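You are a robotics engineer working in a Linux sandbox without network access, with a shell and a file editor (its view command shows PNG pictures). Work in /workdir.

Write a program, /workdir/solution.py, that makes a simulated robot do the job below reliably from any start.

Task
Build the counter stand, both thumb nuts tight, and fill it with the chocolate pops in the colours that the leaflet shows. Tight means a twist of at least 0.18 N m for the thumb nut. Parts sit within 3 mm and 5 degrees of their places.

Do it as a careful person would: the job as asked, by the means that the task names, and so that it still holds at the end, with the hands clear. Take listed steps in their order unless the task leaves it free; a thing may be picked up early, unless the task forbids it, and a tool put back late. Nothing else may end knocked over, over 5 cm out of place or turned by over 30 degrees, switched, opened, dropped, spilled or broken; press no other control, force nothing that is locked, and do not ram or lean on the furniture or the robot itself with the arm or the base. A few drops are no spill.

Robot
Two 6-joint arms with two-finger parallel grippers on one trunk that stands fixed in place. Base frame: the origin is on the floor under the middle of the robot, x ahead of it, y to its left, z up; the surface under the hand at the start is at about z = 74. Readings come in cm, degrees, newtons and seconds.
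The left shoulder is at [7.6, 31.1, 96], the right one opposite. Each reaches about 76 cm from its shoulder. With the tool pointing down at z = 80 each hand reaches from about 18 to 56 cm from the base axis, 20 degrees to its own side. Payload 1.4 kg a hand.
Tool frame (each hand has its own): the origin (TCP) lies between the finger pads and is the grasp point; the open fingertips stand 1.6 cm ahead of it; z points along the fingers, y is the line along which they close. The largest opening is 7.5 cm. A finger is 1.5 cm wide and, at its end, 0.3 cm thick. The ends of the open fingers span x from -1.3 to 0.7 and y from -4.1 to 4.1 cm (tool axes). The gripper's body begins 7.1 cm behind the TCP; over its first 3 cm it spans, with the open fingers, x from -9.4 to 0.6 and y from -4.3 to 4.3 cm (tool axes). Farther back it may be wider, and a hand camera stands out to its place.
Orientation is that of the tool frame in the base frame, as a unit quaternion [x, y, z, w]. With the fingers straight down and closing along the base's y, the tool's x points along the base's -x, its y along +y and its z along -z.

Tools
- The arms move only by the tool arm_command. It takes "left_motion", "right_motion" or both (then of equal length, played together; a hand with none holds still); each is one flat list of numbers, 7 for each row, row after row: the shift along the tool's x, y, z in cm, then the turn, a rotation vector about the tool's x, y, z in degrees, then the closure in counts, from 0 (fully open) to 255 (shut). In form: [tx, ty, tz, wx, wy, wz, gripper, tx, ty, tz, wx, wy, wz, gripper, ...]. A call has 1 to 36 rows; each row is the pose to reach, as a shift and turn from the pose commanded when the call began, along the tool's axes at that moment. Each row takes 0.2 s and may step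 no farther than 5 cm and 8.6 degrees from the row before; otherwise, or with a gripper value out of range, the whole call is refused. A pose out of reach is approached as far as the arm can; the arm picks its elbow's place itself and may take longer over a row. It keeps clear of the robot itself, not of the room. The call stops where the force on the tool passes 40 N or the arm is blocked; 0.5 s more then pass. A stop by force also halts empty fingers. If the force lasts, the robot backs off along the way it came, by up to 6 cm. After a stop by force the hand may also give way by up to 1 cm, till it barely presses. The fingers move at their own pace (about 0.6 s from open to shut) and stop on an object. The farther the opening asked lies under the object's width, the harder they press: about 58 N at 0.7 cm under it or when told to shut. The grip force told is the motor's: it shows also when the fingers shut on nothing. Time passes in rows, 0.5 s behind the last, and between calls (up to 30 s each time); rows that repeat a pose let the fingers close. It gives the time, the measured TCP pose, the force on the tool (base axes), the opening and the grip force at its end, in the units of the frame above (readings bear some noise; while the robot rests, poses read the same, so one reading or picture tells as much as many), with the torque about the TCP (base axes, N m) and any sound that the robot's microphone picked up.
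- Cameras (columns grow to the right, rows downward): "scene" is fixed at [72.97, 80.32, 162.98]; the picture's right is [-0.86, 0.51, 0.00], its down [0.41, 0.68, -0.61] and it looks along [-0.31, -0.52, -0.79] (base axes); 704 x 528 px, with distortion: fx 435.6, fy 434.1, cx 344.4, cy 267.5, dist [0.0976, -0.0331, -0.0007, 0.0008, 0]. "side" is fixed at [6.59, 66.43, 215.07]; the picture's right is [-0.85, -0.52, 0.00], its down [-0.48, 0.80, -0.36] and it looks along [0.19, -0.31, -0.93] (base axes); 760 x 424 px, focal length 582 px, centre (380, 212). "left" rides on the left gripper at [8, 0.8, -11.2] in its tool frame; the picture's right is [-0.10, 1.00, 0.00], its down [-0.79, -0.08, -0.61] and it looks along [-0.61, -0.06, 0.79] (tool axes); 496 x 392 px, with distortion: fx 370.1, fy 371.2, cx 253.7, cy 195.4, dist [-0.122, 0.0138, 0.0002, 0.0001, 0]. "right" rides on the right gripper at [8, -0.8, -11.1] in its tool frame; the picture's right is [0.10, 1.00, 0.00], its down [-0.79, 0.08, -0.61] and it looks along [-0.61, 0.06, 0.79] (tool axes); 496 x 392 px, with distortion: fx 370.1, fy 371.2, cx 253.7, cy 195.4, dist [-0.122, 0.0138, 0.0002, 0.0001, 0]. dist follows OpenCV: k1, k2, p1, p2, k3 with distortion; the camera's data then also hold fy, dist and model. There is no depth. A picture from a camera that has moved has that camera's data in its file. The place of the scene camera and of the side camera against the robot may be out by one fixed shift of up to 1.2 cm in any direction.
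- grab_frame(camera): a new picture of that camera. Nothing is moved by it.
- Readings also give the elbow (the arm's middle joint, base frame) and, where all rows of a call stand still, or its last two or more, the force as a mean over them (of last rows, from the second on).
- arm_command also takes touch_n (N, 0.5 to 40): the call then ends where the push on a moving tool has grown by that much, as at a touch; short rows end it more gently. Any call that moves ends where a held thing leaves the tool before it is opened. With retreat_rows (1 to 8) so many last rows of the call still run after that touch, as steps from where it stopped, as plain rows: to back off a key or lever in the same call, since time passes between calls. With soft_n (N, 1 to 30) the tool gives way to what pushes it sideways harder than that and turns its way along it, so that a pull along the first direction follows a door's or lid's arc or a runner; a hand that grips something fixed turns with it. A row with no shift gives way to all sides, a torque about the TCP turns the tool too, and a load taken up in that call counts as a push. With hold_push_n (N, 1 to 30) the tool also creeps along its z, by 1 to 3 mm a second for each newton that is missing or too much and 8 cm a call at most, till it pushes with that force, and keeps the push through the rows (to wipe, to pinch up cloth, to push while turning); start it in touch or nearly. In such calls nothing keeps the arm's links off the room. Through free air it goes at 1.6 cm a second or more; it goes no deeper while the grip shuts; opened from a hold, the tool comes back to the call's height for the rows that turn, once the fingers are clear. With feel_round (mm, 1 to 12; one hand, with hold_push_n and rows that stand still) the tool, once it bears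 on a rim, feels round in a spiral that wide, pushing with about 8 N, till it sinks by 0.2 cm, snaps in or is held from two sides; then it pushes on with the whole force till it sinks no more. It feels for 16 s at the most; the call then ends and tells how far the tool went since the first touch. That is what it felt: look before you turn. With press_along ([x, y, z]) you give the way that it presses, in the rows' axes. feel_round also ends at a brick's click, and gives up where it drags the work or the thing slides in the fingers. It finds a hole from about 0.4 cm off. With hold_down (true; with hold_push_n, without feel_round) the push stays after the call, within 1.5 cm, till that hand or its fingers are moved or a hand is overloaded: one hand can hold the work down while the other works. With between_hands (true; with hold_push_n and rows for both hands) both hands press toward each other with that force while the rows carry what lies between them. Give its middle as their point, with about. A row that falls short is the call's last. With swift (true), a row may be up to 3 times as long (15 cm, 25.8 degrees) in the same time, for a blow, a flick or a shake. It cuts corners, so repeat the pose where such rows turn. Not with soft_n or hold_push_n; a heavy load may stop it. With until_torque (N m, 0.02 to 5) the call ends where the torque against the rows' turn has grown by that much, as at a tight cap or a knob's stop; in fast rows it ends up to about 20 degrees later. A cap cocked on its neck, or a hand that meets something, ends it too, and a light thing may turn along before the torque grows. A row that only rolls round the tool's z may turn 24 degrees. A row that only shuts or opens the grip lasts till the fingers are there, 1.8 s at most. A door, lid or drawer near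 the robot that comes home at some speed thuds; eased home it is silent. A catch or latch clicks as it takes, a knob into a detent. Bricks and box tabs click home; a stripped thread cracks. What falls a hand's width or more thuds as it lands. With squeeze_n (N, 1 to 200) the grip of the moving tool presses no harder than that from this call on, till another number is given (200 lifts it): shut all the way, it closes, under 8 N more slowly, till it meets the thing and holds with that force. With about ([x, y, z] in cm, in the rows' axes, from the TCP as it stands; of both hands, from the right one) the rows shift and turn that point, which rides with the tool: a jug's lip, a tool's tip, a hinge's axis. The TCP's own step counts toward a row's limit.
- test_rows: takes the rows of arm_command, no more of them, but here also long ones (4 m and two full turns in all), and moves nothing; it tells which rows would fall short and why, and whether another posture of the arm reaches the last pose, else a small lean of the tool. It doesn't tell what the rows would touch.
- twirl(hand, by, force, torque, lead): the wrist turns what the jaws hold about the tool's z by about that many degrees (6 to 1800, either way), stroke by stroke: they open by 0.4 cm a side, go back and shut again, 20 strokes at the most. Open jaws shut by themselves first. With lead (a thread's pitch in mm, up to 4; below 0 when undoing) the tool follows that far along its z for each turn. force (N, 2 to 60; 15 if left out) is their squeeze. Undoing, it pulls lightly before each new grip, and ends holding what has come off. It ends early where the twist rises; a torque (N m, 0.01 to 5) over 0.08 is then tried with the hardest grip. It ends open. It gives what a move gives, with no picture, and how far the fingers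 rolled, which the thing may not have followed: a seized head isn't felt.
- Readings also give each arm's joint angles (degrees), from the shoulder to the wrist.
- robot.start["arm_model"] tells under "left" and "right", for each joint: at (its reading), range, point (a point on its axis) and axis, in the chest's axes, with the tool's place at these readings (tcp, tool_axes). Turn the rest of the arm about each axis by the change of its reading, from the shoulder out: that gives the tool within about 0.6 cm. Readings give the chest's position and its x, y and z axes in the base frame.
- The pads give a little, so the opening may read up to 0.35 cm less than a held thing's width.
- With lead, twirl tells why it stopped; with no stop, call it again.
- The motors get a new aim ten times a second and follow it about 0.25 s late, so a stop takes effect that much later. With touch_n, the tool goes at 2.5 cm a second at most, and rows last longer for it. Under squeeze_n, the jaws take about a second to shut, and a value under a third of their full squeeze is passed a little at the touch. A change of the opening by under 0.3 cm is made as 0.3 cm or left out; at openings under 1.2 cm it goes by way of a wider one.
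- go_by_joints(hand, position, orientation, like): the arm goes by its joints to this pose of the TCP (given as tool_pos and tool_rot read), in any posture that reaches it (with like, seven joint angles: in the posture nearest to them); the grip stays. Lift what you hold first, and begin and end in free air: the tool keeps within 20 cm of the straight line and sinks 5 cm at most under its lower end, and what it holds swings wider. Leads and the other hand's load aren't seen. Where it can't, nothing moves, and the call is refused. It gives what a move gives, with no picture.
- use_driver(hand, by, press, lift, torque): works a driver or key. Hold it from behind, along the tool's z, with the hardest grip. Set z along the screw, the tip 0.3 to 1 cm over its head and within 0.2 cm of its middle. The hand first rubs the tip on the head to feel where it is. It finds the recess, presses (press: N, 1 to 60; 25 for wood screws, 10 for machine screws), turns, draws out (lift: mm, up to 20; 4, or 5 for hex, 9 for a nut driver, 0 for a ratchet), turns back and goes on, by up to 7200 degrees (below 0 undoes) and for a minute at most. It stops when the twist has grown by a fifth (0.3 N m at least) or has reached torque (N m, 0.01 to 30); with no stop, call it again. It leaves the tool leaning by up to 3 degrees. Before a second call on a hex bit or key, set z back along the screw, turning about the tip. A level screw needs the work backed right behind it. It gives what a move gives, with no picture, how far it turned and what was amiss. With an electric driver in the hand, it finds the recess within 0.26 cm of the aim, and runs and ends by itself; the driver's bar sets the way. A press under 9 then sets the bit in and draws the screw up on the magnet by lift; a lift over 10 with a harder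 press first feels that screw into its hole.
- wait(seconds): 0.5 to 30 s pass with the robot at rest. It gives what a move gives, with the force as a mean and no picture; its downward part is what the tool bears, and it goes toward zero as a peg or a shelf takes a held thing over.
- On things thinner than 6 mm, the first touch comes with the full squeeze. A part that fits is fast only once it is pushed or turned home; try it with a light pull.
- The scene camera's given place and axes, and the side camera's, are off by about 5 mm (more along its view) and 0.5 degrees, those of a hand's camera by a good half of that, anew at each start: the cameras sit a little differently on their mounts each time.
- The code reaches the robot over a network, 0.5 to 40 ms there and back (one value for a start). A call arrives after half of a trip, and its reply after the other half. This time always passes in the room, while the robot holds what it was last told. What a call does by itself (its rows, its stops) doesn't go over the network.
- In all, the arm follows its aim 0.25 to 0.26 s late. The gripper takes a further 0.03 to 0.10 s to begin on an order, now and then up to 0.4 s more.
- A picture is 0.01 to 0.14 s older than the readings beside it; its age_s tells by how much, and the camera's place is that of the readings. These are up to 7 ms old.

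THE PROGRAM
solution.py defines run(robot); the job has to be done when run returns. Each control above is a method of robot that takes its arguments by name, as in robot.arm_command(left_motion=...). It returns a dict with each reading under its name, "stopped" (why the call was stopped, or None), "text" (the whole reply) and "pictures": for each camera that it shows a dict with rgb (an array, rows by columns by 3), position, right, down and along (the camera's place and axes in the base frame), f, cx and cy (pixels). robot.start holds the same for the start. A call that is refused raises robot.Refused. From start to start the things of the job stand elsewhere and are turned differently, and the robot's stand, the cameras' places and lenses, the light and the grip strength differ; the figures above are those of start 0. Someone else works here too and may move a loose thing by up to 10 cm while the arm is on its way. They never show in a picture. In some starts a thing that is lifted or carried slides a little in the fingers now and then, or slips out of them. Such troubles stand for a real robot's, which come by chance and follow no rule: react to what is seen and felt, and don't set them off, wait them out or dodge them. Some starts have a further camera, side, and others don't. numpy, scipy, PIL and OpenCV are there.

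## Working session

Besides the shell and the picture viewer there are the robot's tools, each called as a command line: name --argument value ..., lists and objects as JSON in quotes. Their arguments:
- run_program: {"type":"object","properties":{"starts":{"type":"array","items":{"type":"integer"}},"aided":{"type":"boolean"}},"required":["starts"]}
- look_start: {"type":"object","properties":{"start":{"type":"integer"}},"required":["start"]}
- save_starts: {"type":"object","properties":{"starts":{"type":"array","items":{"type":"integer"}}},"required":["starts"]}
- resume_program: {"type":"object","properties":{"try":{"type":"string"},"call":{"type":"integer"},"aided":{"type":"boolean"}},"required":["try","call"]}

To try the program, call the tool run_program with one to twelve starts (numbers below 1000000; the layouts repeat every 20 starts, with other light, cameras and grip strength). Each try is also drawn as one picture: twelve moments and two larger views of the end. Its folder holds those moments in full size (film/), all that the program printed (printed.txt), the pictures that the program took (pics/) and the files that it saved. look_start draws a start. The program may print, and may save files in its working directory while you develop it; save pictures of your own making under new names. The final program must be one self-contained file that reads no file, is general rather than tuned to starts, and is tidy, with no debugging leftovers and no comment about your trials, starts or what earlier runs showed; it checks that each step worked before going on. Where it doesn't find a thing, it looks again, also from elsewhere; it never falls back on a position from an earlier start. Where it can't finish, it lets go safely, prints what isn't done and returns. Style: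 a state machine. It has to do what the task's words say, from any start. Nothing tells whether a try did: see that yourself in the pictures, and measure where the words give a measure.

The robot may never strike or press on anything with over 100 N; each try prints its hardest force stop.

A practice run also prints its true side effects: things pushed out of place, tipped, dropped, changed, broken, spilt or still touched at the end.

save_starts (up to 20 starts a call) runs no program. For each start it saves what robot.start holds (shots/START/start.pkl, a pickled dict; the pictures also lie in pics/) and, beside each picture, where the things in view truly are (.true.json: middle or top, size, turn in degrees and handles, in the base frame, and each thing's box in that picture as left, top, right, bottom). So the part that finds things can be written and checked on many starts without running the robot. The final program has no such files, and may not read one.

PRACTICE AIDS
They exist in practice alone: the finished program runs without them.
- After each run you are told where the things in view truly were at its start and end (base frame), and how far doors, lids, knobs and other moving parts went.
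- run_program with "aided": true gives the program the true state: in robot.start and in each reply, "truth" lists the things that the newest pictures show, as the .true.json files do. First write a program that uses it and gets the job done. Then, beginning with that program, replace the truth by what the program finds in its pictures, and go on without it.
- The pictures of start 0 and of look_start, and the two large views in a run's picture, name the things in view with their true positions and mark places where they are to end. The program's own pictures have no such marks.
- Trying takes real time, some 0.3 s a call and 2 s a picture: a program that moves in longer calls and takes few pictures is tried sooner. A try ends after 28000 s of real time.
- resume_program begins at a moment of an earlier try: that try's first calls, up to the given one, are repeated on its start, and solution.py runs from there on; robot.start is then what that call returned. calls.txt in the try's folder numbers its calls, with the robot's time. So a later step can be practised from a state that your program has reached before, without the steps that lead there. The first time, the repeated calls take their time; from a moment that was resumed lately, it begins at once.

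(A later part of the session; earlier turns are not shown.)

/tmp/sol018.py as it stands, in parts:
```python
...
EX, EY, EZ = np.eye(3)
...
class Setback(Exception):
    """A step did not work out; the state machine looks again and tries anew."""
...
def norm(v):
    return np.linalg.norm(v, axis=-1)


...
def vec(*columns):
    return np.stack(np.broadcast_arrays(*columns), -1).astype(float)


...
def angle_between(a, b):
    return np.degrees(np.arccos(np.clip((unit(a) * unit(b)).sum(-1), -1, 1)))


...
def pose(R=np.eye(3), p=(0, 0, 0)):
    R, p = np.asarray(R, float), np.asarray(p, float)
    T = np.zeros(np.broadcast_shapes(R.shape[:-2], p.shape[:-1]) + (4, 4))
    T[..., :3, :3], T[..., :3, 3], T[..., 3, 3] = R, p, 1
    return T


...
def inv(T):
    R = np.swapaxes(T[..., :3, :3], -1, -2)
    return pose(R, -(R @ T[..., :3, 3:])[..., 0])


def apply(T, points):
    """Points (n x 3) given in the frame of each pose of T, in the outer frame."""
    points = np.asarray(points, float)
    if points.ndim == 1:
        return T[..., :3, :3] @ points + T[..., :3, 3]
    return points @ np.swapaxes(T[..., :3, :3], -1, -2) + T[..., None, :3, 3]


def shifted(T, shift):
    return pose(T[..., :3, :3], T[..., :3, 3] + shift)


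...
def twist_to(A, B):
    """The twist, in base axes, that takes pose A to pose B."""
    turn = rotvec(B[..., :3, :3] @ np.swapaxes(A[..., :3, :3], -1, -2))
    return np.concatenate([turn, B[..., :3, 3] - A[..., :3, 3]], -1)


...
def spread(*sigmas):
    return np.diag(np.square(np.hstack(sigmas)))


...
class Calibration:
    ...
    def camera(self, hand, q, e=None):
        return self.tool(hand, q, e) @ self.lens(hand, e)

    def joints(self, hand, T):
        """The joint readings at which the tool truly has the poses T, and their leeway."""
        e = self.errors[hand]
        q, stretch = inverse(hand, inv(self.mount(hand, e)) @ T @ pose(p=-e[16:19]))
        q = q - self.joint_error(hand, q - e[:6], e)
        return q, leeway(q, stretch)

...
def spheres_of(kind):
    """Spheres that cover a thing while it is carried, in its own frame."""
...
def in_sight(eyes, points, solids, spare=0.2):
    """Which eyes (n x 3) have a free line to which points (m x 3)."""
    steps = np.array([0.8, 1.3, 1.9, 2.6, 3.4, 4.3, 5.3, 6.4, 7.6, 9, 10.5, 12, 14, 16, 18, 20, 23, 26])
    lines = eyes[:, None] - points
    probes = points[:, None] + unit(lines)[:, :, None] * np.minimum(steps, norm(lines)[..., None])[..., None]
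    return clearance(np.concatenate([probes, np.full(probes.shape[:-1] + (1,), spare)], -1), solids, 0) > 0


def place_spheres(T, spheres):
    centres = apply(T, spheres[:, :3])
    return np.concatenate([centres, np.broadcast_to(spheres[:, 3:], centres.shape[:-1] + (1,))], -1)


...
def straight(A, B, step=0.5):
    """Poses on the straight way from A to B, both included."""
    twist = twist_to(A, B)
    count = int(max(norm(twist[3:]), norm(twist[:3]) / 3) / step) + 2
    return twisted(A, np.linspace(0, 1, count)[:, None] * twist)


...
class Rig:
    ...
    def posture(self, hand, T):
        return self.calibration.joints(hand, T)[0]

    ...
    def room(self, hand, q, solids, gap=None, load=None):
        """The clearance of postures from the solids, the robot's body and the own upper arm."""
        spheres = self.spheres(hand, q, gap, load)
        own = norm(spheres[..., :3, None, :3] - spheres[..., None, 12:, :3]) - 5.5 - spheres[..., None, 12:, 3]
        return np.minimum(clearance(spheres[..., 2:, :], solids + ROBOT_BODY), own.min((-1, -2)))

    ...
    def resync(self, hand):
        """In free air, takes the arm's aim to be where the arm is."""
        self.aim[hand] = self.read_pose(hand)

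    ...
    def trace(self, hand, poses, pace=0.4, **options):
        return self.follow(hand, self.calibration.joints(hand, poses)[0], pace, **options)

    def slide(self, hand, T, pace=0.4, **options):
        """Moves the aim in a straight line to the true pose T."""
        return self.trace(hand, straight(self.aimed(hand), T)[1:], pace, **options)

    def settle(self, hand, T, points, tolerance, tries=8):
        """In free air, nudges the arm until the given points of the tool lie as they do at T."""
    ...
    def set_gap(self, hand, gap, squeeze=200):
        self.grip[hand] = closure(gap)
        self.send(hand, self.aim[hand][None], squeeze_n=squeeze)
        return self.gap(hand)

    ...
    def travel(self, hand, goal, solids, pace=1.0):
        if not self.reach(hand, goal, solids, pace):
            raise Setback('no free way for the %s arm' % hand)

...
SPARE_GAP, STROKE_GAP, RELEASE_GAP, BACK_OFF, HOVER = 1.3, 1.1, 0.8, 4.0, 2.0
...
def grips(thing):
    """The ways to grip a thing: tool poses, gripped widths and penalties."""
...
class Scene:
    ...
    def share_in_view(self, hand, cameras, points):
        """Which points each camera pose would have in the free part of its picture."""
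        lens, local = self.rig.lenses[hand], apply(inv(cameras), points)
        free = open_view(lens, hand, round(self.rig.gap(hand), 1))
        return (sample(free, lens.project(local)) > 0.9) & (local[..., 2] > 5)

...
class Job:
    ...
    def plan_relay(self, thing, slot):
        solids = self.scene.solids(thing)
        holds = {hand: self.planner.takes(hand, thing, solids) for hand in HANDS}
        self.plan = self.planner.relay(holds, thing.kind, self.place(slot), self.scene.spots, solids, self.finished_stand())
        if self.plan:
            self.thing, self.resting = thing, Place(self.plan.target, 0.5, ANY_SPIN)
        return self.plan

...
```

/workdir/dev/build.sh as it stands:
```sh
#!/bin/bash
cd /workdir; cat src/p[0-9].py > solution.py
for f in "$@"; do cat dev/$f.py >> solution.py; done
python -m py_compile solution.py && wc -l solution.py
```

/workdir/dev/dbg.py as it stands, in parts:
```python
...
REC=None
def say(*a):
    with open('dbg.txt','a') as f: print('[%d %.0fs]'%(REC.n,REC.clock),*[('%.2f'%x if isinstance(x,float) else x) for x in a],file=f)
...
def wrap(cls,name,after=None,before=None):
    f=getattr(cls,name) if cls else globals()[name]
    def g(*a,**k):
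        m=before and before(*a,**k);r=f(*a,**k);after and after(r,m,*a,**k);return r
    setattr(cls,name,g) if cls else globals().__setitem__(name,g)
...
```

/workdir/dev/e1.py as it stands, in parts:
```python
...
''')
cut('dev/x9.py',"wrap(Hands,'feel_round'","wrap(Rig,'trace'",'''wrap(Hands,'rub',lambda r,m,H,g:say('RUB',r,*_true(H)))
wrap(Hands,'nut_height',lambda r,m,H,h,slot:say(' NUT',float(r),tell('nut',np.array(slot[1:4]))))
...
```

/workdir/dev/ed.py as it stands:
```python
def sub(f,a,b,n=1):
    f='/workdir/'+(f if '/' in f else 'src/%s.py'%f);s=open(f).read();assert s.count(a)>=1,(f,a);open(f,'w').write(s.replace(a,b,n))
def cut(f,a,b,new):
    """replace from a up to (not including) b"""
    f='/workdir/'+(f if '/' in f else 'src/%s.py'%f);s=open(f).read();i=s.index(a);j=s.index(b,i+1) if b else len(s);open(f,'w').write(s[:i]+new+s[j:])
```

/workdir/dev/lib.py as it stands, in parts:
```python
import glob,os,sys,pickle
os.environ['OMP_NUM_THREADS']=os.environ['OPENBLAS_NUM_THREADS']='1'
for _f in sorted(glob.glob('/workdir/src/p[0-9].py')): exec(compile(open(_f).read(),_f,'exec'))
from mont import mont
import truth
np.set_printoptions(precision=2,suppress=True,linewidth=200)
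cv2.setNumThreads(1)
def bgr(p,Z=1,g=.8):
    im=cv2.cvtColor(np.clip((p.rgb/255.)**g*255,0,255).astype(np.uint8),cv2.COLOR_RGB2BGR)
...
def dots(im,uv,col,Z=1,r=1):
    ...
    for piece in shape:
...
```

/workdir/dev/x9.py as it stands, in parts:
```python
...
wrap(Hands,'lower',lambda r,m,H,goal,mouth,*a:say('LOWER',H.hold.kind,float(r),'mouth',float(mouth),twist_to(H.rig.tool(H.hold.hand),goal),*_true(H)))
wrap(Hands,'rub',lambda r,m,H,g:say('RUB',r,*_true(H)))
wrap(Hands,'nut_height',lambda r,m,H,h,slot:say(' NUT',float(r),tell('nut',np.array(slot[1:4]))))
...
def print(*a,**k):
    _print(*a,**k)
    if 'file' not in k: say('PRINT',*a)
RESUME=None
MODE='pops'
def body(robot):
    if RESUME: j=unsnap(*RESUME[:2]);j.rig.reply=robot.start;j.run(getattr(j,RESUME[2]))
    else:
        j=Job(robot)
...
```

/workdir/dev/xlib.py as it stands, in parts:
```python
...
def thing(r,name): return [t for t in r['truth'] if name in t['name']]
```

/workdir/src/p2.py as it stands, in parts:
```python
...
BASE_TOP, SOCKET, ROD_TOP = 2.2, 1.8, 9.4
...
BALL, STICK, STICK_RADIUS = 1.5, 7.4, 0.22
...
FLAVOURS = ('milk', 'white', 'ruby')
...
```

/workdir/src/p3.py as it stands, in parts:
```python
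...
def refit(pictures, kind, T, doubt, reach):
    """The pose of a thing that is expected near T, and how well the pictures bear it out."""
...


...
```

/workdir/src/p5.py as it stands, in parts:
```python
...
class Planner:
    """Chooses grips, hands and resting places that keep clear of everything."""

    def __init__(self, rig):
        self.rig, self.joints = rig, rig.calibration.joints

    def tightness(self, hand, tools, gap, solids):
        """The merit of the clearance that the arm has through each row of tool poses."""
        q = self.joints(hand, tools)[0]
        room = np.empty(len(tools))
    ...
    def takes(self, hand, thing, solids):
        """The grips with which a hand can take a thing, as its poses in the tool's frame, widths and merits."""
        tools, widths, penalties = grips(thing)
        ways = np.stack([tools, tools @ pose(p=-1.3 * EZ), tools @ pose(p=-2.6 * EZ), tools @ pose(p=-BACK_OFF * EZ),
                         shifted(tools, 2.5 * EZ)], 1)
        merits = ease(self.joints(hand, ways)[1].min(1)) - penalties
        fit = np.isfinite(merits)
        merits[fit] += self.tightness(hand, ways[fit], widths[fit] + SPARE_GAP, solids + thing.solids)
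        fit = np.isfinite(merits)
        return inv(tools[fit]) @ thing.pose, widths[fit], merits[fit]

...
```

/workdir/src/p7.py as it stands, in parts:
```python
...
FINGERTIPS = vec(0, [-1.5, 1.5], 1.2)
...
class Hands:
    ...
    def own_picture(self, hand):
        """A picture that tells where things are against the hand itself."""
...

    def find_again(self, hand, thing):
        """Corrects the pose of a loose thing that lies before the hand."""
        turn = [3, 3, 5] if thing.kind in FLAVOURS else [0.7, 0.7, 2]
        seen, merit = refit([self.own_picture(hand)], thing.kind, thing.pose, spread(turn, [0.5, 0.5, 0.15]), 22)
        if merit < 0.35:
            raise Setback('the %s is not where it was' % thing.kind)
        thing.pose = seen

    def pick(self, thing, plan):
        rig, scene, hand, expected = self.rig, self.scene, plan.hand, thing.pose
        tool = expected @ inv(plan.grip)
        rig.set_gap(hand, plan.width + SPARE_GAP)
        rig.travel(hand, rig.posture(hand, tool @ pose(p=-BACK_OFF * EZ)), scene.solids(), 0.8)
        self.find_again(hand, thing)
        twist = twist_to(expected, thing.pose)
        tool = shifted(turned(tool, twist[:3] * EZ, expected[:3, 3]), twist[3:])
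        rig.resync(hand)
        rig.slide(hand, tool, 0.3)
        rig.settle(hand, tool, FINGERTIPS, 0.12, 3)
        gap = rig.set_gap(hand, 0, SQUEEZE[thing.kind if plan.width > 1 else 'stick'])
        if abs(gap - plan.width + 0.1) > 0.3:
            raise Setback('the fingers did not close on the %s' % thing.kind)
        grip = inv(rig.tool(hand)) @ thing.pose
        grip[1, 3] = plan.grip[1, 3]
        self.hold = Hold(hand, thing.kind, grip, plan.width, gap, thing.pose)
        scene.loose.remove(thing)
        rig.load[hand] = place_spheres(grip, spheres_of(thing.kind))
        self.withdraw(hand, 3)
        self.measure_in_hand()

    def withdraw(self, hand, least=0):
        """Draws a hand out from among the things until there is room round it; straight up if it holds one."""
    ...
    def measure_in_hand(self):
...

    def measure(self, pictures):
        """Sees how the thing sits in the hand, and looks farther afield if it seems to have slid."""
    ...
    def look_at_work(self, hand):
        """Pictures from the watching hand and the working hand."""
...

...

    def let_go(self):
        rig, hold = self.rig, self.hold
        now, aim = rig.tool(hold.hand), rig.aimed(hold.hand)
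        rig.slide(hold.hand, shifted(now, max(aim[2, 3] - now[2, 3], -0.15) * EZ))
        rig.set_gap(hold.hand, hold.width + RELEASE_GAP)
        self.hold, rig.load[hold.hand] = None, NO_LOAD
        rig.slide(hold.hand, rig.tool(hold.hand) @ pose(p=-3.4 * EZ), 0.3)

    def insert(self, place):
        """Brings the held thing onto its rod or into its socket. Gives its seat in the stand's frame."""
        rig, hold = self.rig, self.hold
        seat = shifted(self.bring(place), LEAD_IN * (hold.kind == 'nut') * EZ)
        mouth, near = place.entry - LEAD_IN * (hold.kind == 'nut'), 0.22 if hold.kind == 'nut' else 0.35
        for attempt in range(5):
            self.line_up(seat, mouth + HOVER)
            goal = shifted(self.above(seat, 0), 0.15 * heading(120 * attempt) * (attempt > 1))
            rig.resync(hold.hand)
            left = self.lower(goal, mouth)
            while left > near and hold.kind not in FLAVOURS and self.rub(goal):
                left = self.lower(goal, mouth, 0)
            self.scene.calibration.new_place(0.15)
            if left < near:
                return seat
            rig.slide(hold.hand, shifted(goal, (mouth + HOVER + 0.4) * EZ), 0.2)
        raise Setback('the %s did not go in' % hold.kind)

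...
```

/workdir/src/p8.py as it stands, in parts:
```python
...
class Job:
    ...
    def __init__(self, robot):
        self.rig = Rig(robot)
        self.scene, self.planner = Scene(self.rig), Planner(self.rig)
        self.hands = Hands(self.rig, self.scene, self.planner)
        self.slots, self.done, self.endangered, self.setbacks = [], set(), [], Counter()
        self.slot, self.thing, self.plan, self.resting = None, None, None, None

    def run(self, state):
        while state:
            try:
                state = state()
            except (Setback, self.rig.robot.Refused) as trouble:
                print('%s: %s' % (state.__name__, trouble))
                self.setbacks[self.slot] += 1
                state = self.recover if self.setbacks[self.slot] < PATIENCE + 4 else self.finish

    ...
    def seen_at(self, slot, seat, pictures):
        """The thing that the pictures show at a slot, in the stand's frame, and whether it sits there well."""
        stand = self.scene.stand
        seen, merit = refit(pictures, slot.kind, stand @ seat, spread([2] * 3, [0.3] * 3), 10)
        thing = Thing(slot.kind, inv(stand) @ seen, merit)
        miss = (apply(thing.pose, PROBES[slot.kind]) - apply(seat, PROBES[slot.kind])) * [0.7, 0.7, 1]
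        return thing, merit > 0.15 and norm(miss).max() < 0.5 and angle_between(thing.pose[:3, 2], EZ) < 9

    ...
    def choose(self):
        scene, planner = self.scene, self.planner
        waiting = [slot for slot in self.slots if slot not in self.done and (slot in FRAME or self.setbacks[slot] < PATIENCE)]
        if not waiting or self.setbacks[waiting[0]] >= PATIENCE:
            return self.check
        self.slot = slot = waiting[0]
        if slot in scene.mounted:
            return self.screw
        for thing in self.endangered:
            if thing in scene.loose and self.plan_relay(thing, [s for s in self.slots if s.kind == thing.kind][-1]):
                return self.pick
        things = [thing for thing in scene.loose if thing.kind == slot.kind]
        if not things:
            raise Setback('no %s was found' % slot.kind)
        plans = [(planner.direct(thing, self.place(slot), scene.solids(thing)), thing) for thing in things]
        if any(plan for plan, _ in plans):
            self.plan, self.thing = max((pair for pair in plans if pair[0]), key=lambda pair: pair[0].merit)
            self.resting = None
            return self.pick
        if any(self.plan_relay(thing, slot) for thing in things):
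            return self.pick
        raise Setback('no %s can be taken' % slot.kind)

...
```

```bash
cd /workdir/dev; cat ed.py; cat > /tmp/e.py <<'EOF'
from ed import *
cut('p7','    def find_again(self, hand, thing):','        twist = twist_to(expected, thing.pose)','''    def find_again(self, hand, thing):
        """Corrects the pose of a loose thing that lies before the hand."""
        doubt = spread([3, 3, 5], [0.45] * 3) if thing.kind in FLAVOURS else spread([0.7, 0.7, 2], [0.5, 0.5, 0.2])
        seen, merit = refit([self.own_picture(hand)], thing.kind, thing.pose, doubt, 22)
        if merit < 0.3:
            raise Setback('the %s is not where it was' % thing.kind)
        thing.pose = seen

    def lookout(self, hand, ready, thing):
        """The pose, at or above the one ready for a grip, from which the hand's camera sees most of the thing."""
        rig, rises = self.rig, np.arange(0, 7.0)
        poses, solids = shifted(ready, vec(0, 0, rises)), self.scene.solids(thing)
        q, margin = rig.calibration.joints(hand, poses)
        cameras, spheres = rig.calibration.camera(hand, q), place_spheres(thing.pose, spheres_of(thing.kind))
        shown = self.scene.share_in_view(hand, cameras, spheres[:, :3]) & in_sight(cameras[:, :3, 3], spheres[:, :3], solids, 0.5)
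        free = np.logical_and.accumulate((margin > 1) & (rig.room(hand, q, solids) > 0.2))
        return poses[np.argmax(free * (1 + np.average(shown, 1, spheres[:, 3]) - 0.03 * rises))]

    def pick(self, thing, plan):
        rig, scene, hand, expected = self.rig, self.scene, plan.hand, thing.pose
        tool, back = expected @ inv(plan.grip), pose(p=-BACK_OFF * EZ)
        self.planner.tried.append(tool)
        rig.set_gap(hand, plan.width + SPARE_GAP)
        rig.travel(hand, rig.posture(hand, self.lookout(hand, tool @ back, thing)), scene.solids(), 0.8)
        self.find_again(hand, thing)
''')
sub('p7','''        rig.resync(hand)
        rig.slide(hand, tool, 0.3)
        rig.settle(hand, tool, FINGERTIPS, 0.12, 3)''','''        rig.resync(hand)
        rig.trace(hand, np.concatenate([straight(rig.tool(hand), tool @ back), straight(tool @ back, tool)[1:]]), 0.3)
        rig.settle(hand, tool, FINGERTIPS, 0.12, 3)''')
sub('p7','''        self.withdraw(hand, 3)
        self.measure_in_hand()
''','''        self.withdraw(hand, 3)
        self.measure_in_hand()
        self.planner.tried.pop()
''')
sub('p7','''    def let_go(self):''','''    def in_socket(self, seat):
        """Whether the cameras see the stick of the held pop down in the socket of its seat."""
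        self.measure(self.look_at_work(self.hold.hand))
        point = (SOCKET - STICK) * EZ
        miss = apply(self.rig.tool(self.hold.hand) @ self.hold.grip, point) - apply(self.scene.stand @ seat, point)
        return norm(miss[:2]) < 0.6 and miss[2] < 0.7

    def let_go(self):''')
sub('p7','''            if left < near:
                return seat''','''            if self.in_socket(seat) if hold.kind in FLAVOURS else left < near:
                return seat''')
sub('p5','''        self.rig, self.joints = rig, rig.calibration.joints
''','''        self.rig, self.joints = rig, rig.calibration.joints
        self.tried = []
''')
sub('p5','''    """Chooses grips, hands and resting places that keep clear of everything."""''','''    """Chooses grips, hands and resting places that keep clear of everything, and shuns grips tried in vain."""''')
sub('p5','''        tools, widths, penalties = grips(thing)
''','''        tools, widths, penalties = grips(thing)
        for tool in self.tried:
            penalties = penalties + 12 * np.exp(-norm(twist_to(tool, tools) / np.repeat([30, 3], 3)) ** 2)
''')
sub('p8','''        seen, merit = refit(pictures, slot.kind, stand @ seat, spread([2] * 3, [0.3] * 3), 10)''','''        slack = 1.5 if slot.kind in FLAVOURS else 1
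        seen, merit = refit(pictures, slot.kind, stand @ seat, slack ** 2 * spread([2] * 3, [0.3, 0.3, 0.2]), 12 * slack)''')
sub('p8','''norm(miss).max() < 0.5 and angle_between(thing.pose[:3, 2], EZ) < 9''','''norm(miss).max() < 0.45 * slack and angle_between(thing.pose[:3, 2], EZ) < 12''')
sub('p8','''            if thing in scene.loose and self.plan_relay(thing, [s for s in self.slots if s.kind == thing.kind][-1]):
                return self.pick''','''            homes = [home for home in waiting if home.kind == thing.kind]
            if thing in scene.loose and homes and self.plan_relay(thing, homes[-1]):
                return self.pick''')
sub('p8','''        self.slot, self.thing, self.plan, self.resting = None, None, None, None
''','''        self.slot, self.thing, self.plan, self.resting = None, None, None, None
        self.troubles = (Setback, robot.Refused, ValueError, IndexError, cv2.error)
''')
sub('p8','''            except (Setback, self.rig.robot.Refused) as trouble:
                print('%s: %s' % (state''','''            except self.troubles as trouble:
                print('%s: %s' % (state''')
sub('p8','''            except (Setback, self.rig.robot.Refused) as trouble:''','''            except self.troubles as trouble:''')
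sub('dev/x9.py','''    if 'file' not in k: say('PRINT',*a)
''','''    if 'file' not in k:
        say('PRINT',*a);e=sys.exc_info()[1]
        if e is not None and not isinstance(e,Setback): say(traceback.format_exc())
        if sum(JOB.setbacks.values())>=MAXSET or REC.clock>MAXT: raise RuntimeError('abort')
MAXSET=3;MAXT=3500
''')
sub('dev/x9.py',"MODE='pops'\n","MODE='all'\n")
sub('dev/x9.py',"wrap(Hands,'rub'","wrap(Hands,'in_socket',lambda r,m,H,s:say('INSOCK',bool(r)))\nwrap(Hands,'rub'")
EOF
python /tmp/e.py; ./build.sh dbg x9; sed -n 1,60p pl.py
```

```text
def sub(f,a,b,n=1):
    f='/workdir/'+(f if '/' in f else 'src/%s.py'%f);s=open(f).read();assert s.count(a)>=1,(f,a);open(f,'w').write(s.replace(a,b,n))
def cut(f,a,b,new):
    """replace from a up to (not including) b"""
    f='/workdir/'+(f if '/' in f else 'src/%s.py'%f);s=open(f).read();i=s.index(a);j=s.index(b,i+1) if b else len(s);open(f,'w').write(s[:i]+new+s[j:])
2386 solution.py
from lib import *
import time
class R0: start=truth.start(0)
def world(k):
    T=truth.things(k);b=[t for t in T if t['name']=='stand base'][0];S=flat(*b['centre'][:2],b['yaw']+90);things=[]
    for t in T:
        c=np.array(t['centre'],float);n=t['name']
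        if 'pop' in n:
            z=heading(t['yaw']-90)*np.sin(np.radians(t['tilt']))+EZ*np.cos(np.radians(t['tilt']));things.append(Thing(n.split()[0],along(c+2.95*z,z)))
        elif 'pillar' in n: things.append(Thing('pillar',pose(p=c)))
        elif 'nut' in n: things.append(Thing('nut',pose(p=c)))
        elif 'block' in n: things.append(Thing('block',flat(*c[:2],t['yaw'])))
        elif n=='stand shelf': things.append(Thing('shelf',flat(*c[:2],t['yaw']+90,c[2]-.9)))
    things.append(Thing('leaflet',flat(S[0,3]+22,S[1,3])))
    return S,things
def places(S):
    P=[('pillar',Place(S@pose(p=[ROW_X,y,BASE_TOP+2.5]),7.3,ANY_SPIN)) for y in(ROD_Y,-ROD_Y)]+[('shelf',Place(S@pose(p=[ROW_X,0,SHELF_TOP-.5]),2.3,np.array([0,180.])))]
    P+=[('nut',Place(S@pose(p=[ROW_X,y,SHELF_TOP+.8]),1.3,ANY_SPIN)) for y in(ROD_Y,-ROD_Y)]
    P+=[(f,Place(S@pose(p=[ROW_X,y,SHELF_TOP+STICK]),1.8,ANY_SPIN)) for f,y in zip('ruby milk white ruby'.split(),SHELF_ROW)]
    return P+[(f,Place(S@pose(p=[-ROW_X,y,BASE_TOP+STICK]),1.8,ANY_SPIN)) for f,y in zip('milk white ruby milk white'.split(),BASE_ROW)]
if __name__=='__main__':
  pl=Planner(Rig(R0))
  for k in map(int,sys.argv[1:]):
    t0=time.time();S,things=world(k);M=[];o=[];PL=places(S);final=[s for kd,p in PL for s in solids_of(kd,p.pose)]
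    spots=grid(np.arange(-16,18,1.5),np.arange(-55,55,1.5),[TABLE])+S[:3,3]*[1,1,0]
    def W(t): return solids_of('base',S)+[s for u in things+M if u is not t for s in u.solids]
    def relay(t,place):
        p=pl.relay({h:pl.takes(h,t,W(t)) for h in HANDS},t.kind,place,spots,W(t),final)
        if p: t.pose=p.target;o.append('(%s%s%.0f%s)'%(t.kind[0],p.hand[0].upper(),p.merit,'|'*int(p.width<1)))
        return p
    for kind,place in PL:
        for t in things:
            if t.kind in SMALL and not pl.can_take(t,W(t)+final) and pl.can_take(t,W(t)): o.append('!');relay(t,[p for kd,p in PL if kd==t.kind][-1])
        C=[t for t in things if t.kind==kind]
        if not C: o.append(kind[0]+'?');continue
        for n in range(3):
            p,t=max([(pl.direct(t,place,W(t)),t) for t in C],key=lambda x:x[0].merit if x[0] else -99)
            if p or not any(relay(t,place) for t in C): break
        if p: o.append('%s%s%.0f'%(kind[0],p.hand[0].upper(),p.merit)+'*'*int(p.width==1.4)+'|'*int(p.width<1))
        else: t=C[0];o.append(kind[0]+'--'+str((t.point.round(1).tolist(),float(round(min(norm((t.point-shoulder(h))[:2]) for h in HANDS),1)))))
        things.remove(t);M.append(Thing(kind,place.pose))
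    print(k,' '.join(o),'%.0fs'%(time.time()-t0),flush=True)Traceback (most recent call last):
  File "/tmp/e.py", line 1, in <module>
    from ed import *
ModuleNotFoundError: No module named 'ed'
```

```bash
cd /workdir/dev; PYTHONPATH=. python /tmp/e.py && ./build.sh dbg x9
```

```text
2416 solution.py
```

run_program --starts '[101,123,124]' --aided true

```text
start 101: the program crashed; ended at 1953 s after 1827 calls; force stops 0; side effects: pop nut is still touched; picture: runs/019_start101/film.png
truly, at the start (base frame, cm): stand base middle [48.9, 12.3, 78.7], turned -87.0 degrees; stand shelf middle [34.6, 11.4, 76.6], turned -92.0 degrees; wooden pillar middle [63.1, 26.2, 76.5], turned 59.0 degrees; wooden pillar middle [43.1, -32.2, 76.5], turned 123.0 degrees; milk chocolate pop middle [31.3, 43.5, 74.9], turned -176.0 degrees; white chocolate pop middle [56.8, -11.0, 74.9], turned 146.0 degrees; ruby chocolate pop middle [33.7, -29.8, 74.9], turned -129.0 degrees; milk chocolate pop middle [58.7, 54.9, 74.9], turned -31.0 degrees; white chocolate pop middle [34.9, 31.8, 74.9], turned -109.0 degrees; ruby chocolate pop middle [35.8, -12.4, 74.9], turned 76.0 degrees; milk chocolate pop middle [61.1, 35.0, 74.9], turned -80.0 degrees; white chocolate pop middle [63.3, 13.1, 74.9], turned -41.0 degrees; ruby chocolate pop middle [63.3, -1.4, 74.9], turned -70.0 degrees; thumb nut middle [41.1, 54.9, 74.8], turned -143.0 degrees; thumb nut middle [45.4, -9.3, 74.8], turned 123.0 degrees; drying block middle [46.5, 42.5, 75.3], turned -90.0 degrees
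truly, at the end (base frame, cm): stand base middle [49.2, 13.0, 78.7], turned -102.0 degrees; stand shelf middle [53.2, 12.1, 82.6], turned 78.0 degrees; wooden pillar middle [55.9, 24.3, 78.7], turned 40.0 degrees; wooden pillar middle [50.8, -0.1, 78.7], turned 86.0 degrees; milk chocolate pop middle [31.3, 43.5, 74.9], turned -176.0 degrees; white chocolate pop middle [56.8, -11.0, 74.9], turned 146.0 degrees; ruby chocolate pop middle [33.7, -29.8, 74.9], turned -129.0 degrees; milk chocolate pop middle [58.7, 54.9, 74.9], turned -31.0 degrees; white chocolate pop middle [34.9, 31.8, 74.9], turned -109.0 degrees; ruby chocolate pop middle [35.8, -12.4, 74.9], turned 76.0 degrees; milk chocolate pop middle [61.1, 35.0, 74.9], turned -80.0 degrees; white chocolate pop middle [63.3, 13.1, 74.9], turned -41.0 degrees; ruby chocolate pop middle [63.3, -1.4, 74.9], turned -70.0 degrees; thumb nut middle [55.9, 24.4, 83.0], turned 138.0 degrees; thumb nut middle [45.4, -9.3, 74.8], turned 123.0 degrees; drying block middle [46.5, 42.5, 75.3], turned -90.0 degrees
  File "solution.py", line 2355, in g
    m=before and before(*a,**k);r=f(*a,**k);after and after(r,m,*a,**k);return r
                                  ~^^^^^^^^
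  File "solution.py", line 2242, in screw
    self.hands.screw(self.slot)
    ~~~~~~~~~~~~~~~~^^^^^^^^^^^
  File "solution.py", line 2068, in screw
    if self.wind(hand, scene.stand @ start, apply(scene.stand, seat), span, 0.4 * height):
       ~~~~~~~~~^^^^^^^^^^^^^^^^^^^^^^^^^^^^^^^^^^^^^^^^^^^^^^^^^^^^^^^^^^^^^^^^^^^^^^^^^
  File "solution.py", line 2355, in g
    m=before and before(*a,**k);r=f(*a,**k);after and after(r,m,*a,**k);return r
                                  ~^^^^^^^^
  File "solution.py", line 2049, in wind
    raise Setback('the fingers slid off the nut')
<run_path>.Setback: the fingers slid off the nut

During handling of the above exception, another exception occurred:

Traceback (most recent call last):
  File "solution.py", line 2329, in harness
    try: body(REC)
         ~~~~^^^^^
  File "solution.py", line 2415, in body
    j.run(j.start)
    ~~~~~^^^^^^^^^
  File "solution.py", line 2355, in g
    m=before and before(*a,**k);r=f(*a,**k);after and after(r,m,*a,**k);return r
                                  ~^^^^^^^^
  File "solution.py", line 2125, in run
    print('%s: %s' % (state.__name__, trouble))
    ~~~~~^^^^^^^^^^^^^^^^^^^^^^^^^^^^^^^^^^^^^^
  File "solution.py", line 2402, in print
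    if sum(JOB.setbacks.values())>=MAXSET or REC.clock>MAXT: raise RuntimeError('abort')
                                                             ^^^^^^^^^^^^^^^^^^^^^^^^^^^
RuntimeError: abort

During handling of the above exception, another exception occurred:

Traceback (most recent call last):
  File "solution.py", line 2416, in run
    def run(robot): harness(robot,body)
                    ~~~~~~~^^^^^^^^^^^^
  File "solution.py", line 2330, in harness
    except Exception: say(traceback.format_exc());print(traceback.format_exc()[-700:])
                                                  ~~~~~^^^^^^^^^^^^^^^^^^^^^^^^^^^^^^^
  File "solution.py", line 2402, in print
    if sum(JOB.setbacks.values())>=MAXSET or REC.clock>MAXT: raise RuntimeError('abort')
                                                             ^^^^^^^^^^^^^^^^^^^^^^^^^^^
RuntimeError: abort

start 123: the program crashed; ended at 2008 s after 1649 calls; force stops 0; side effects: pop rest on the floor; pop nut is still touched; pop pillar does not stay where it was left; picture: runs/019_start123/film.png
truly, at the start (base frame, cm): stand base middle [42.5, 28.5, 78.7], turned -91.0 degrees; stand shelf middle [27.7, 27.9, 76.6], turned 90.0 degrees; wooden pillar middle [59.8, 46.5, 76.5], turned -28.0 degrees; wooden pillar middle [36.2, -20.0, 76.5], turned -98.0 degrees; milk chocolate pop middle [37.3, 49.6, 74.9], turned 52.0 degrees; white chocolate pop middle [31.5, 6.7, 74.9], turned -90.0 degrees; ruby chocolate pop middle [47.7, -14.8, 74.9], turned -96.0 degrees; milk chocolate pop middle [56.8, 35.4, 74.9], turned 76.0 degrees; white chocolate pop middle [33.0, 78.0, 74.9], turned -144.0 degrees; ruby chocolate pop middle [62.8, 6.2, 74.9], turned -84.0 degrees; milk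 chocolate pop middle [45.9, 76.6, 74.9], turned -72.0 degrees; white chocolate pop middle [59.3, 57.5, 74.9], turned 94.0 degrees; ruby chocolate pop middle [55.3, 25.4, 74.9], turned -160.0 degrees; thumb nut middle [56.4, 70.7, 74.8], turned 176.0 degrees; thumb nut middle [40.2, 9.4, 74.8], turned 96.0 degrees; drying block middle [43.5, -4.7, 75.3], turned -86.0 degrees
truly, at the end (base frame, cm): stand base middle [43.5, 50.1, 88.1], turned -148.0 degrees; stand shelf middle [40.9, 49.8, 93.2], turned -148.0 degrees; wooden pillar middle [52.9, 53.3, 96.8], turned -90.0 degrees; wooden pillar middle [33.7, 41.5, 85.8], turned 179.0 degrees; milk chocolate pop middle [37.9, 54.3, 74.9], turned 82.0 degrees; white chocolate pop middle [31.5, 6.7, 74.9], turned -90.0 degrees; ruby chocolate pop middle [47.7, -14.8, 74.9], turned -96.0 degrees; milk chocolate pop middle [56.8, 35.4, 74.9], turned 76.0 degrees; white chocolate pop middle [33.0, 78.0, 74.9], turned -144.0 degrees; ruby chocolate pop middle [62.8, 6.2, 74.9], turned -84.0 degrees; milk chocolate pop middle [45.9, 76.6, 74.9], turned -72.0 degrees; white chocolate pop middle [59.3, 57.5, 74.9], turned 94.0 degrees; ruby chocolate pop middle [55.3, 25.4, 74.9], turned -160.0 degrees; thumb nut middle [56.4, 70.7, 74.8], turned 176.0 degrees; thumb nut middle [50.2, 55.9, 98.9], turned 76.0 degrees; drying block middle [41.5, 62.5, 75.3], turned -90.0 degrees
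^^^^^^^^^^^^^^^^^^^^^^^^^^^^^^^^^^^^^
  File "solution.py", line 2402, in print
    if sum(JOB.setbacks.values())>=MAXSET or REC.clock>MAXT: raise RuntimeError('abort')
                                                             ^^^^^^^^^^^^^^^^^^^^^^^^^^^
RuntimeError: abort

Traceback (most recent call last):
  File "solution.py", line 2123, in run
    state = state()
  File "solution.py", line 2355, in g
    m=before and before(*a,**k);r=f(*a,**k);after and after(r,m,*a,**k);return r
                                  ~^^^^^^^^
  File "solution.py", line 2256, in recover
    scene.find_stand(idle)
    ~~~~~~~~~~~~~~~~^^^^^^
  File "solution.py", line 1647, in find_stand
    raise Setback('the base of the stand was not found')
<run_path>.Setback: the base of the stand was not found

During handling of the above exception, another exception occurred:

Traceback (most recent call last):
  File "solution.py", line 2329, in harness
    try: body(REC)
         ~~~~^^^^^
  File "solution.py", line 2415, in body
    j.run(j.start)
    ~~~~~^^^^^^^^^
  File "solution.py", line 2355, in g
    m=before and before(*a,**k);r=f(*a,**k);after and after(r,m,*a,**k);return r
                                  ~^^^^^^^^
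  File "solution.py", line 2125, in run
    print('%s: %s' % (state.__name__, trouble))
    ~~~~~^^^^^^^^^^^^^^^^^^^^^^^^^^^^^^^^^^^^^^
  File "solution.py", line 2402, in print
    if sum(JOB.setbacks.values())>=MAXSET or REC.clock>MAXT: raise RuntimeError('abort')
                                                             ^^^^^^^^^^^^^^^^^^^^^^^^^^^
RuntimeError: abort

During handling of the above exception, another exception occurred:

Traceback (most recent call last):
  File "solution.py", line 2416, in run
    def run(robot): harness(robot,body)
                    ~~~~~~~^^^^^^^^^^^^
  File "solution.py", line 2330, in harness
    except Exception: say(traceback.format_exc());print(traceback.format_exc()[-700:])
                                                  ~~~~~^^^^^^^^^^^^^^^^^^^^^^^^^^^^^^^
  File "solution.py", line 2402, in print
    if sum(JOB.setbacks.values())>=MAXSET or REC.clock>MAXT: raise RuntimeError('abort')
                                                             ^^^^^^^^^^^^^^^^^^^^^^^^^^^
RuntimeError: abort

start 124: the program ran to its end; ended at 140 s after 88 calls; force stops 0; side effects: none; picture: runs/019_start124/film.png
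truly, at the start (base frame, cm): stand base middle [44.0, 10.0, 78.7], turned -90.0 degrees; stand shelf middle [31.5, 6.8, 76.6], turned -92.0 degrees; wooden pillar middle [62.1, 9.4, 76.5], turned 128.0 degrees; wooden pillar middle [60.8, -4.7, 76.5], turned 40.0 degrees; milk chocolate pop middle [41.5, 32.7, 74.9], turned 114.0 degrees; white chocolate pop middle [52.1, -32.4, 74.9], turned -60.0 degrees; ruby chocolate pop middle [55.4, 3.5, 74.9], turned -177.0 degrees; milk chocolate pop middle [42.5, 41.4, 76.5], turned 177.0 degrees; white chocolate pop middle [28.8, 35.5, 74.9], turned 99.0 degrees; ruby chocolate pop middle [49.5, -12.2, 74.9], turned -149.0 degrees; milk chocolate pop middle [29.2, 28.5, 74.9], turned -142.0 degrees; white chocolate pop middle [59.2, 20.0, 74.9], turned 155.0 degrees; ruby chocolate pop middle [35.0, -12.1, 74.9], turned 83.0 degrees; thumb nut middle [53.9, 28.8, 74.8], turned -28.0 degrees; thumb nut middle [39.2, -38.1, 74.8], turned -151.0 degrees; drying block middle [41.7, -25.3, 75.3], turned -94.0 degrees
truly, at the end (base frame, cm): stand base middle [44.0, 10.0, 78.7], turned -90.0 degrees; stand shelf middle [31.5, 6.8, 76.6], turned -92.0 degrees; wooden pillar middle [62.1, 9.4, 76.5], turned 128.0 degrees; wooden pillar middle [60.8, -4.7, 76.5], turned 40.0 degrees; milk chocolate pop middle [41.5, 32.7, 74.9], turned 114.0 degrees; white chocolate pop middle [52.1, -32.4, 74.9], turned -60.0 degrees; ruby chocolate pop middle [55.4, 3.5, 74.9], turned -177.0 degrees; milk chocolate pop middle [42.5, 41.4, 76.5], turned 177.0 degrees; white chocolate pop middle [28.8, 35.5, 74.9], turned 99.0 degrees; ruby chocolate pop middle [49.5, -12.2, 74.9], turned -149.0 degrees; milk chocolate pop middle [29.2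, 28.5, 74.9], turned -142.0 degrees; white chocolate pop middle [59.2, 20.0, 74.9], turned 155.0 degrees; ruby chocolate pop middle [35.0, -12.1, 74.9], turned 83.0 degrees; thumb nut middle [53.9, 28.8, 74.8], turned -28.0 degrees; thumb nut middle [39.2, -38.1, 74.8], turned -151.0 degrees; drying block middle [47.1, 47.0, 75.3], turned -103.0 degrees
.pictures, view, large, self.leaflet)
  File "solution.py", line 960, in spot
    things[-1].pose, things[-1].whole = fit_pop(nearest_views(pictures, T[:3, 3]), kind, T[:3, 3])
                                        ~~~~~~~^^^^^^^^^^^^^^^^^^^^^^^^^^^^^^^^^^^^^^^^^^^^^^^^^^^
  File "solution.py", line 884, in fit_pop
    stick, score = find_stick(pictures, ball, flavour, lying(np.arange(0, 360, 1.5)))
                   ~~~~~~~~~~^^^^^^^^^^^^^^^^^^^^^^^^^^^^^^^^^^^^^^^^^^^^^^^^^^^^^^^^
  File "solution.py", line 837, in find_stick
    scores = total / (0.5 * count + 0.5 * count.max() + 6)
                                          ^^^^^^^^^
AttributeError: 'int' object has no attribute 'max'
```

```bash
cd /workdir/runs; grep -E "STATE|PLAN|PRINT|STOP|TEXT|WIND|NUT|RUB|LOWER|SEEN" 019_start101/dbg.txt | cut -c1-190 | head -120
```

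```text
[53 89s] STATE survey None
[89 149s] STATE pick ('pillar', 4.2, 12.5)
[89 149s] PLAN pillar [63.53 26.44 76.51] left 39.61  w 2.40 tilt 28 28
[101 165s] STATE put ('pillar', 4.2, 12.5)
[128 194s] LOWER pillar -0.06 mouth 7.20 [ 0.04  0.39  0.01 -0.05  0.03  0.06] [ 4.26 12.47  4.65] 0.4 TRUE (array([ 4.15, 12.4 ,  4.7 ]), 0, 55.0)
[134 198s] SEEN pillar [ 0.02 -0.06  0.02] tilt 0.5 0.78 True TRUE (array([ 4.15, 12.4 ,  4.7 ]), 0, 55.0)
[134 198s] STATE pick ('pillar', 4.2, -12.5)
[134 198s] PLAN pillar [ 43.6  -32.12  76.62] right 38.94  w 2.40 tilt 35 35
[145 214s] STATE put ('pillar', 4.2, -12.5)
[174 245s] LOWER pillar 0.02 mouth 7.20 [-0.1  -0.05  0.08 -0.09  0.02 -0.02] [  4.28 -12.53   4.72] 0.1 TRUE (array([  4.25, -12.44,   4.7 ]), 1, 102.0)
[180 250s] SEEN pillar [ 0.06  0.05 -0.01] tilt 0.6 0.74 True TRUE (array([  4.35, -12.44,   4.7 ]), 0, 102.0)
[180 250s] STATE pick ('shelf', 4.2, 0.0)
[180 250s] PLAN shelf [35.01 11.63 75.73] left 31.39  w 4.00 tilt 0 0
[190 264s] STATE put ('shelf', 4.2, 0.0)
[213 300s] LOWER shelf -0.00 mouth 2.20 [ 0.05  0.22 -0.09  0.03 -0.    0.  ] [4.18 0.   7.7 ] 0.2 TRUE (array([ 4.2 , -0.12,  8.6 ]), 0, 93.0)
[219 304s] SEEN shelf [-0.01 -0.03  0.  ] tilt 0.1 0.53 True TRUE (array([ 4.2 , -0.12,  8.6 ]), 0, 93.0)
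[219 304s] STATE pick ('nut', 4.2, 12.5)
[219 304s] PLAN nut [41.51 55.53 74.53] left 33.40  w 2.80 tilt 14 14
[229 318s] STATE put ('nut', 4.2, 12.5)
[242 334s] LOWER nut 0.45 mouth 0.50 [ 0.04  0.2  -0.05 -0.07  0.05 -0.45] [ 4.27 12.44 10.15] 0.2 TRUE (array([ 4.15, 12.3 , 10.2 ]), 0, -169.0)
[256 366s] RUB False [ 4.26 12.37 10.18] 0.5 TRUE (array([ 4.25, 12.29, 10.2 ]), 1, -169.0)
[272 381s] LOWER nut 0.02 mouth 0.50 [-0.09  0.31  0.02 -0.    0.01 -0.02] [ 4.21 12.49  9.72] 0.3 TRUE (array([ 4.16, 12.5 ,  9.7 ]), 0, -169.0)
[278 386s] SEEN nut [0.01 0.09 0.06] tilt 0.8 0.86 True TRUE (array([ 4.16, 12.5 ,  9.7 ]), 0, -169.0)
[278 386s] STATE screw ('nut', 4.2, 12.5)
[283 397s]  NUT 0.83 (array([ 4.16, 12.5 ,  9.7 ]), 0, -169.0)
[286 400s]  NUT 0.86 (array([ 4.16, 12.5 ,  9.7 ]), 0, -169.0)
[294 415s]  WIND False left 220 tilt 7
[297 422s]  NUT 0.77 (array([ 4.16, 12.5 ,  9.7 ]), 0, -29.0)
[304 437s]  WIND False left 220 tilt 7
[307 444s]  NUT 0.69 (array([ 4.06, 12.5 ,  9.6 ]), 0, 110.0)
[313 458s]  WIND False left 220 tilt 7
[316 465s]  NUT 0.63 (array([ 4.06, 12.5 ,  9.5 ]), 0, -112.0)
[322 479s]  WIND False left 220 tilt 7
[325 486s]  NUT 0.54 (array([ 4.06, 12.5 ,  9.4 ]), 0, 30.0)
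[331 500s]  WIND False left 220 tilt 7
[334 508s]  NUT 0.47 (array([ 4.28, 12.43,  9.4 ]), 0, 173.0)
[340 521s]  WIND False left 220 tilt 7
[343 528s]  NUT 0.38 (array([ 4.28, 12.53,  9.3 ]), 0, -43.0)
[349 542s]  WIND False left 220 tilt 7
[352 549s]  NUT 0.31 (array([ 4.28, 12.53,  9.2 ]), 0, 100.0)
[359 564s]  WIND False left 220 tilt 7
[362 571s]  NUT 0.22 (array([ 4.28, 12.53,  9.1 ]), 0, -115.0)
[369 586s]  WIND False left 220 tilt 7
[372 593s]  NUT 0.14 (array([ 4.18, 12.44,  9.1 ]), 0, 29.0)
[377 606s] STOP stopped in row 12 (left hand): the torque grew by the amount asked; the commanded pose is now the measured one
[378 606s] STOP stopped in row 3 (left hand): the torque grew by the amount asked; the commanded pose is now the measured one
[379 607s] STOP stopped in row 3 (left hand): the torque grew by the amount asked; the commanded pose is now the measured one
[380 608s] STOP stopped in row 3 (left hand): the torque grew by the amount asked; the commanded pose is now the measured one
[381 609s] STOP stopped in row 3 (left hand): the torque grew by the amount asked; the commanded pose is now the measured one
[382 610s] STOP stopped in row 3 (left hand): the torque grew by the amount asked; the commanded pose is now the measured one
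[383 611s] STOP stopped in row 3 (left hand): the torque grew by the amount asked; the commanded pose is now the measured one
[384 612s] STOP stopped in row 3 (left hand): the torque grew by the amount asked; the commanded pose is now the measured one
[385 613s] STOP stopped in row 3 (left hand): the torque grew by the amount asked; the commanded pose is now the measured one
[386 614s] STOP stopped in row 3 (left hand): the torque grew by the amount asked; the commanded pose is now the measured one
[387 615s] STOP stopped in row 3 (left hand): the torque grew by the amount asked; the commanded pose is now the measured one
[388 616s] STOP stopped in row 3 (left hand): the torque grew by the amount asked; the commanded pose is now the measured one
[389 617s] STOP stopped in row 3 (left hand): the torque grew by the amount asked; the commanded pose is now the measured one
[390 618s] STOP stopped in row 3 (left hand): the torque grew by the amount asked; the commanded pose is now the measured one
[391 619s] STOP stopped in row 3 (left hand): the torque grew by the amount asked; the commanded pose is now the measured one
[392 620s] STOP stopped in row 2 (left hand): the torque grew by the amount asked; the commanded pose is now the measured one
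[393 621s] STOP stopped in row 2 (left hand): the torque grew by the amount asked; the commanded pose is now the measured one
[394 622s] STOP stopped in row 2 (left hand): the torque grew by the amount asked; the commanded pose is now the measured one
[395 623s] STOP stopped in row 2 (left hand): the torque grew by the amount asked; the commanded pose is now the measured one
[396 624s] STOP stopped in row 2 (left hand): the torque grew by the amount asked; the commanded pose is now the measured one
[398 626s]  WIND False left 220 tilt 7
[401 633s]  NUT 0.08 (array([ 4.28, 12.53,  9.  ]), 0, 176.0)
[403 635s] STOP stopped in row 3 (left hand): the torque grew by the amount asked; the commanded pose is now the measured one
[404 636s] STOP stopped in row 3 (left hand): the torque grew by the amount asked; the commanded pose is now the measured one
[405 637s] STOP stopped in row 3 (left hand): the torque grew by the amount asked; the commanded pose is now the measured one
[406 638s] STOP stopped in row 3 (left hand): the torque grew by the amount asked; the commanded pose is now the measured one
[407 639s] STOP stopped in row 3 (left hand): the torque grew by the amount asked; the commanded pose is now the measured one
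[408 640s] STOP stopped in row 3 (left hand): the torque grew by the amount asked; the commanded pose is now the measured one
[409 641s] STOP stopped in row 3 (left hand): the torque grew by the amount asked; the commanded pose is now the measured one
[410 642s] STOP stopped in row 3 (left hand): the torque grew by the amount asked; the commanded pose is now the measured one
[411 643s] STOP stopped in row 3 (left hand): the torque grew by the amount asked; the commanded pose is now the measured one
[412 644s] STOP stopped in row 3 (left hand): the torque grew by the amount asked; the commanded pose is now the measured one
[413 645s] STOP stopped in row 2 (left hand): the torque grew by the amount asked; the commanded pose is now the measured one
[414 646s] STOP stopped in row 2 (left hand): the torque grew by the amount asked; the commanded pose is now the measured one
[415 646s] STOP stopped in row 2 (left hand): the torque grew by the amount asked; the commanded pose is now the measured one
[416 647s] STOP stopped in row 2 (left hand): the torque grew by the amount asked; the commanded pose is now the measured one
[417 648s] STOP stopped in row 3 (left hand): the torque grew by the amount asked; the commanded pose is now the measured one
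[418 649s] STOP stopped in row 3 (left hand): the torque grew by the amount asked; the commanded pose is now the measured one
[419 650s] STOP stopped in row 2 (left hand): the torque grew by the amount asked; the commanded pose is now the measured one
[420 651s] STOP stopped in row 2 (left hand): the torque grew by the amount asked; the commanded pose is now the measured one
[421 652s] STOP stopped in row 2 (left hand): the torque grew by the amount asked; the commanded pose is now the measured one
[422 653s] STOP stopped in row 2 (left hand): the torque grew by the amount asked; the commanded pose is now the measured one
[423 654s] STOP stopped in row 2 (left hand): the torque grew by the amount asked; the commanded pose is now the measured one
[424 655s] STOP stopped in row 2 (left hand): the torque grew by the amount asked; the commanded pose is now the measured one
[425 656s] STOP stopped in row 2 (left hand): the torque grew by the amount asked; the commanded pose is now the measured one
[426 656s] STOP stopped in row 2 (left hand): the torque grew by the amount asked; the commanded pose is now the measured one
[427 657s] STOP stopped in row 2 (left hand): the torque grew by the amount asked; the commanded pose is now the measured one
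[428 658s] STOP stopped in row 2 (left hand): the torque grew by the amount asked; the commanded pose is now the measured one
[429 659s] STOP stopped in row 2 (left hand): the torque grew by the amount asked; the commanded pose is now the measured one
[430 660s] STOP stopped in row 2 (left hand): the torque grew by the amount asked; the commanded pose is now the measured one
[431 661s] STOP stopped in row 2 (left hand): the torque grew by the amount asked; the commanded pose is now the measured one
[432 662s] STOP stopped in row 2 (left hand): the torque grew by the amount asked; the commanded pose is now the measured one
[433 663s] STOP stopped in row 2 (left hand): the torque grew by the amount asked; the commanded pose is now the measured one
[434 664s] STOP stopped in row 3 (left hand): the torque grew by the amount asked; the commanded pose is now the measured one
[435 664s] STOP stopped in row 2 (left hand): the torque grew by the amount asked; the commanded pose is now the measured one
[436 666s] STOP stopped in row 2 (left hand): the torque grew by the amount asked; the commanded pose is now the measured one
[437 666s] STOP stopped in row 2 (left hand): the torque grew by the amount asked; the commanded pose is now the measured one
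[438 667s] STOP stopped in row 2 (left hand): the torque grew by the amount asked; the commanded pose is now the measured one
[439 668s] STOP stopped in row 2 (left hand): the torque grew by the amount asked; the commanded pose is now the measured one
[440 669s] STOP stopped in row 2 (left hand): the torque grew by the amount asked; the commanded pose is now the measured one
[441 670s] STOP stopped in row 2 (left hand): the torque grew by the amount asked; the commanded pose is now the measured one
[442 671s] STOP stopped in row 2 (left hand): the torque grew by the amount asked; the commanded pose is now the measured one
[443 672s] STOP stopped in row 2 (left hand): the torque grew by the amount asked; the commanded pose is now the measured one
[444 673s] STOP stopped in row 2 (left hand): the torque grew by the amount asked; the commanded pose is now the measured one
[445 674s] STOP stopped in row 3 (left hand): the torque grew by the amount asked; the commanded pose is now the measured one
[446 674s] STOP stopped in row 2 (left hand): the torque grew by the amount asked; the commanded pose is now the measured one
[447 675s] STOP stopped in row 2 (left hand): the torque grew by the amount asked; the commanded pose is now the measured one
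[448 676s] STOP stopped in row 2 (left hand): the torque grew by the amount asked; the commanded pose is now the measured one
[449 677s] STOP stopped in row 2 (left hand): the torque grew by the amount asked; the commanded pose is now the measured one
[450 678s] STOP stopped in row 2 (left hand): the torque grew by the amount asked; the commanded pose is now the measured one
[451 679s] STOP stopped in row 2 (left hand): the torque grew by the amount asked; the commanded pose is now the measured one
[452 680s] STOP stopped in row 2 (left hand): the torque grew by the amount asked; the commanded pose is now the measured one
[453 681s] STOP stopped in row 2 (left hand): the torque grew by the amount asked; the commanded pose is now the measured one
[454 682s] STOP stopped in row 2 (left hand): the torque grew by the amount asked; the commanded pose is now the measured one
[455 682s] STOP stopped in row 2 (left hand): the torque grew by the amount asked; the commanded pose is now the measured one
[456 684s] STOP stopped in row 3 (left hand): the torque grew by the amount asked; the commanded pose is now the measured one
```

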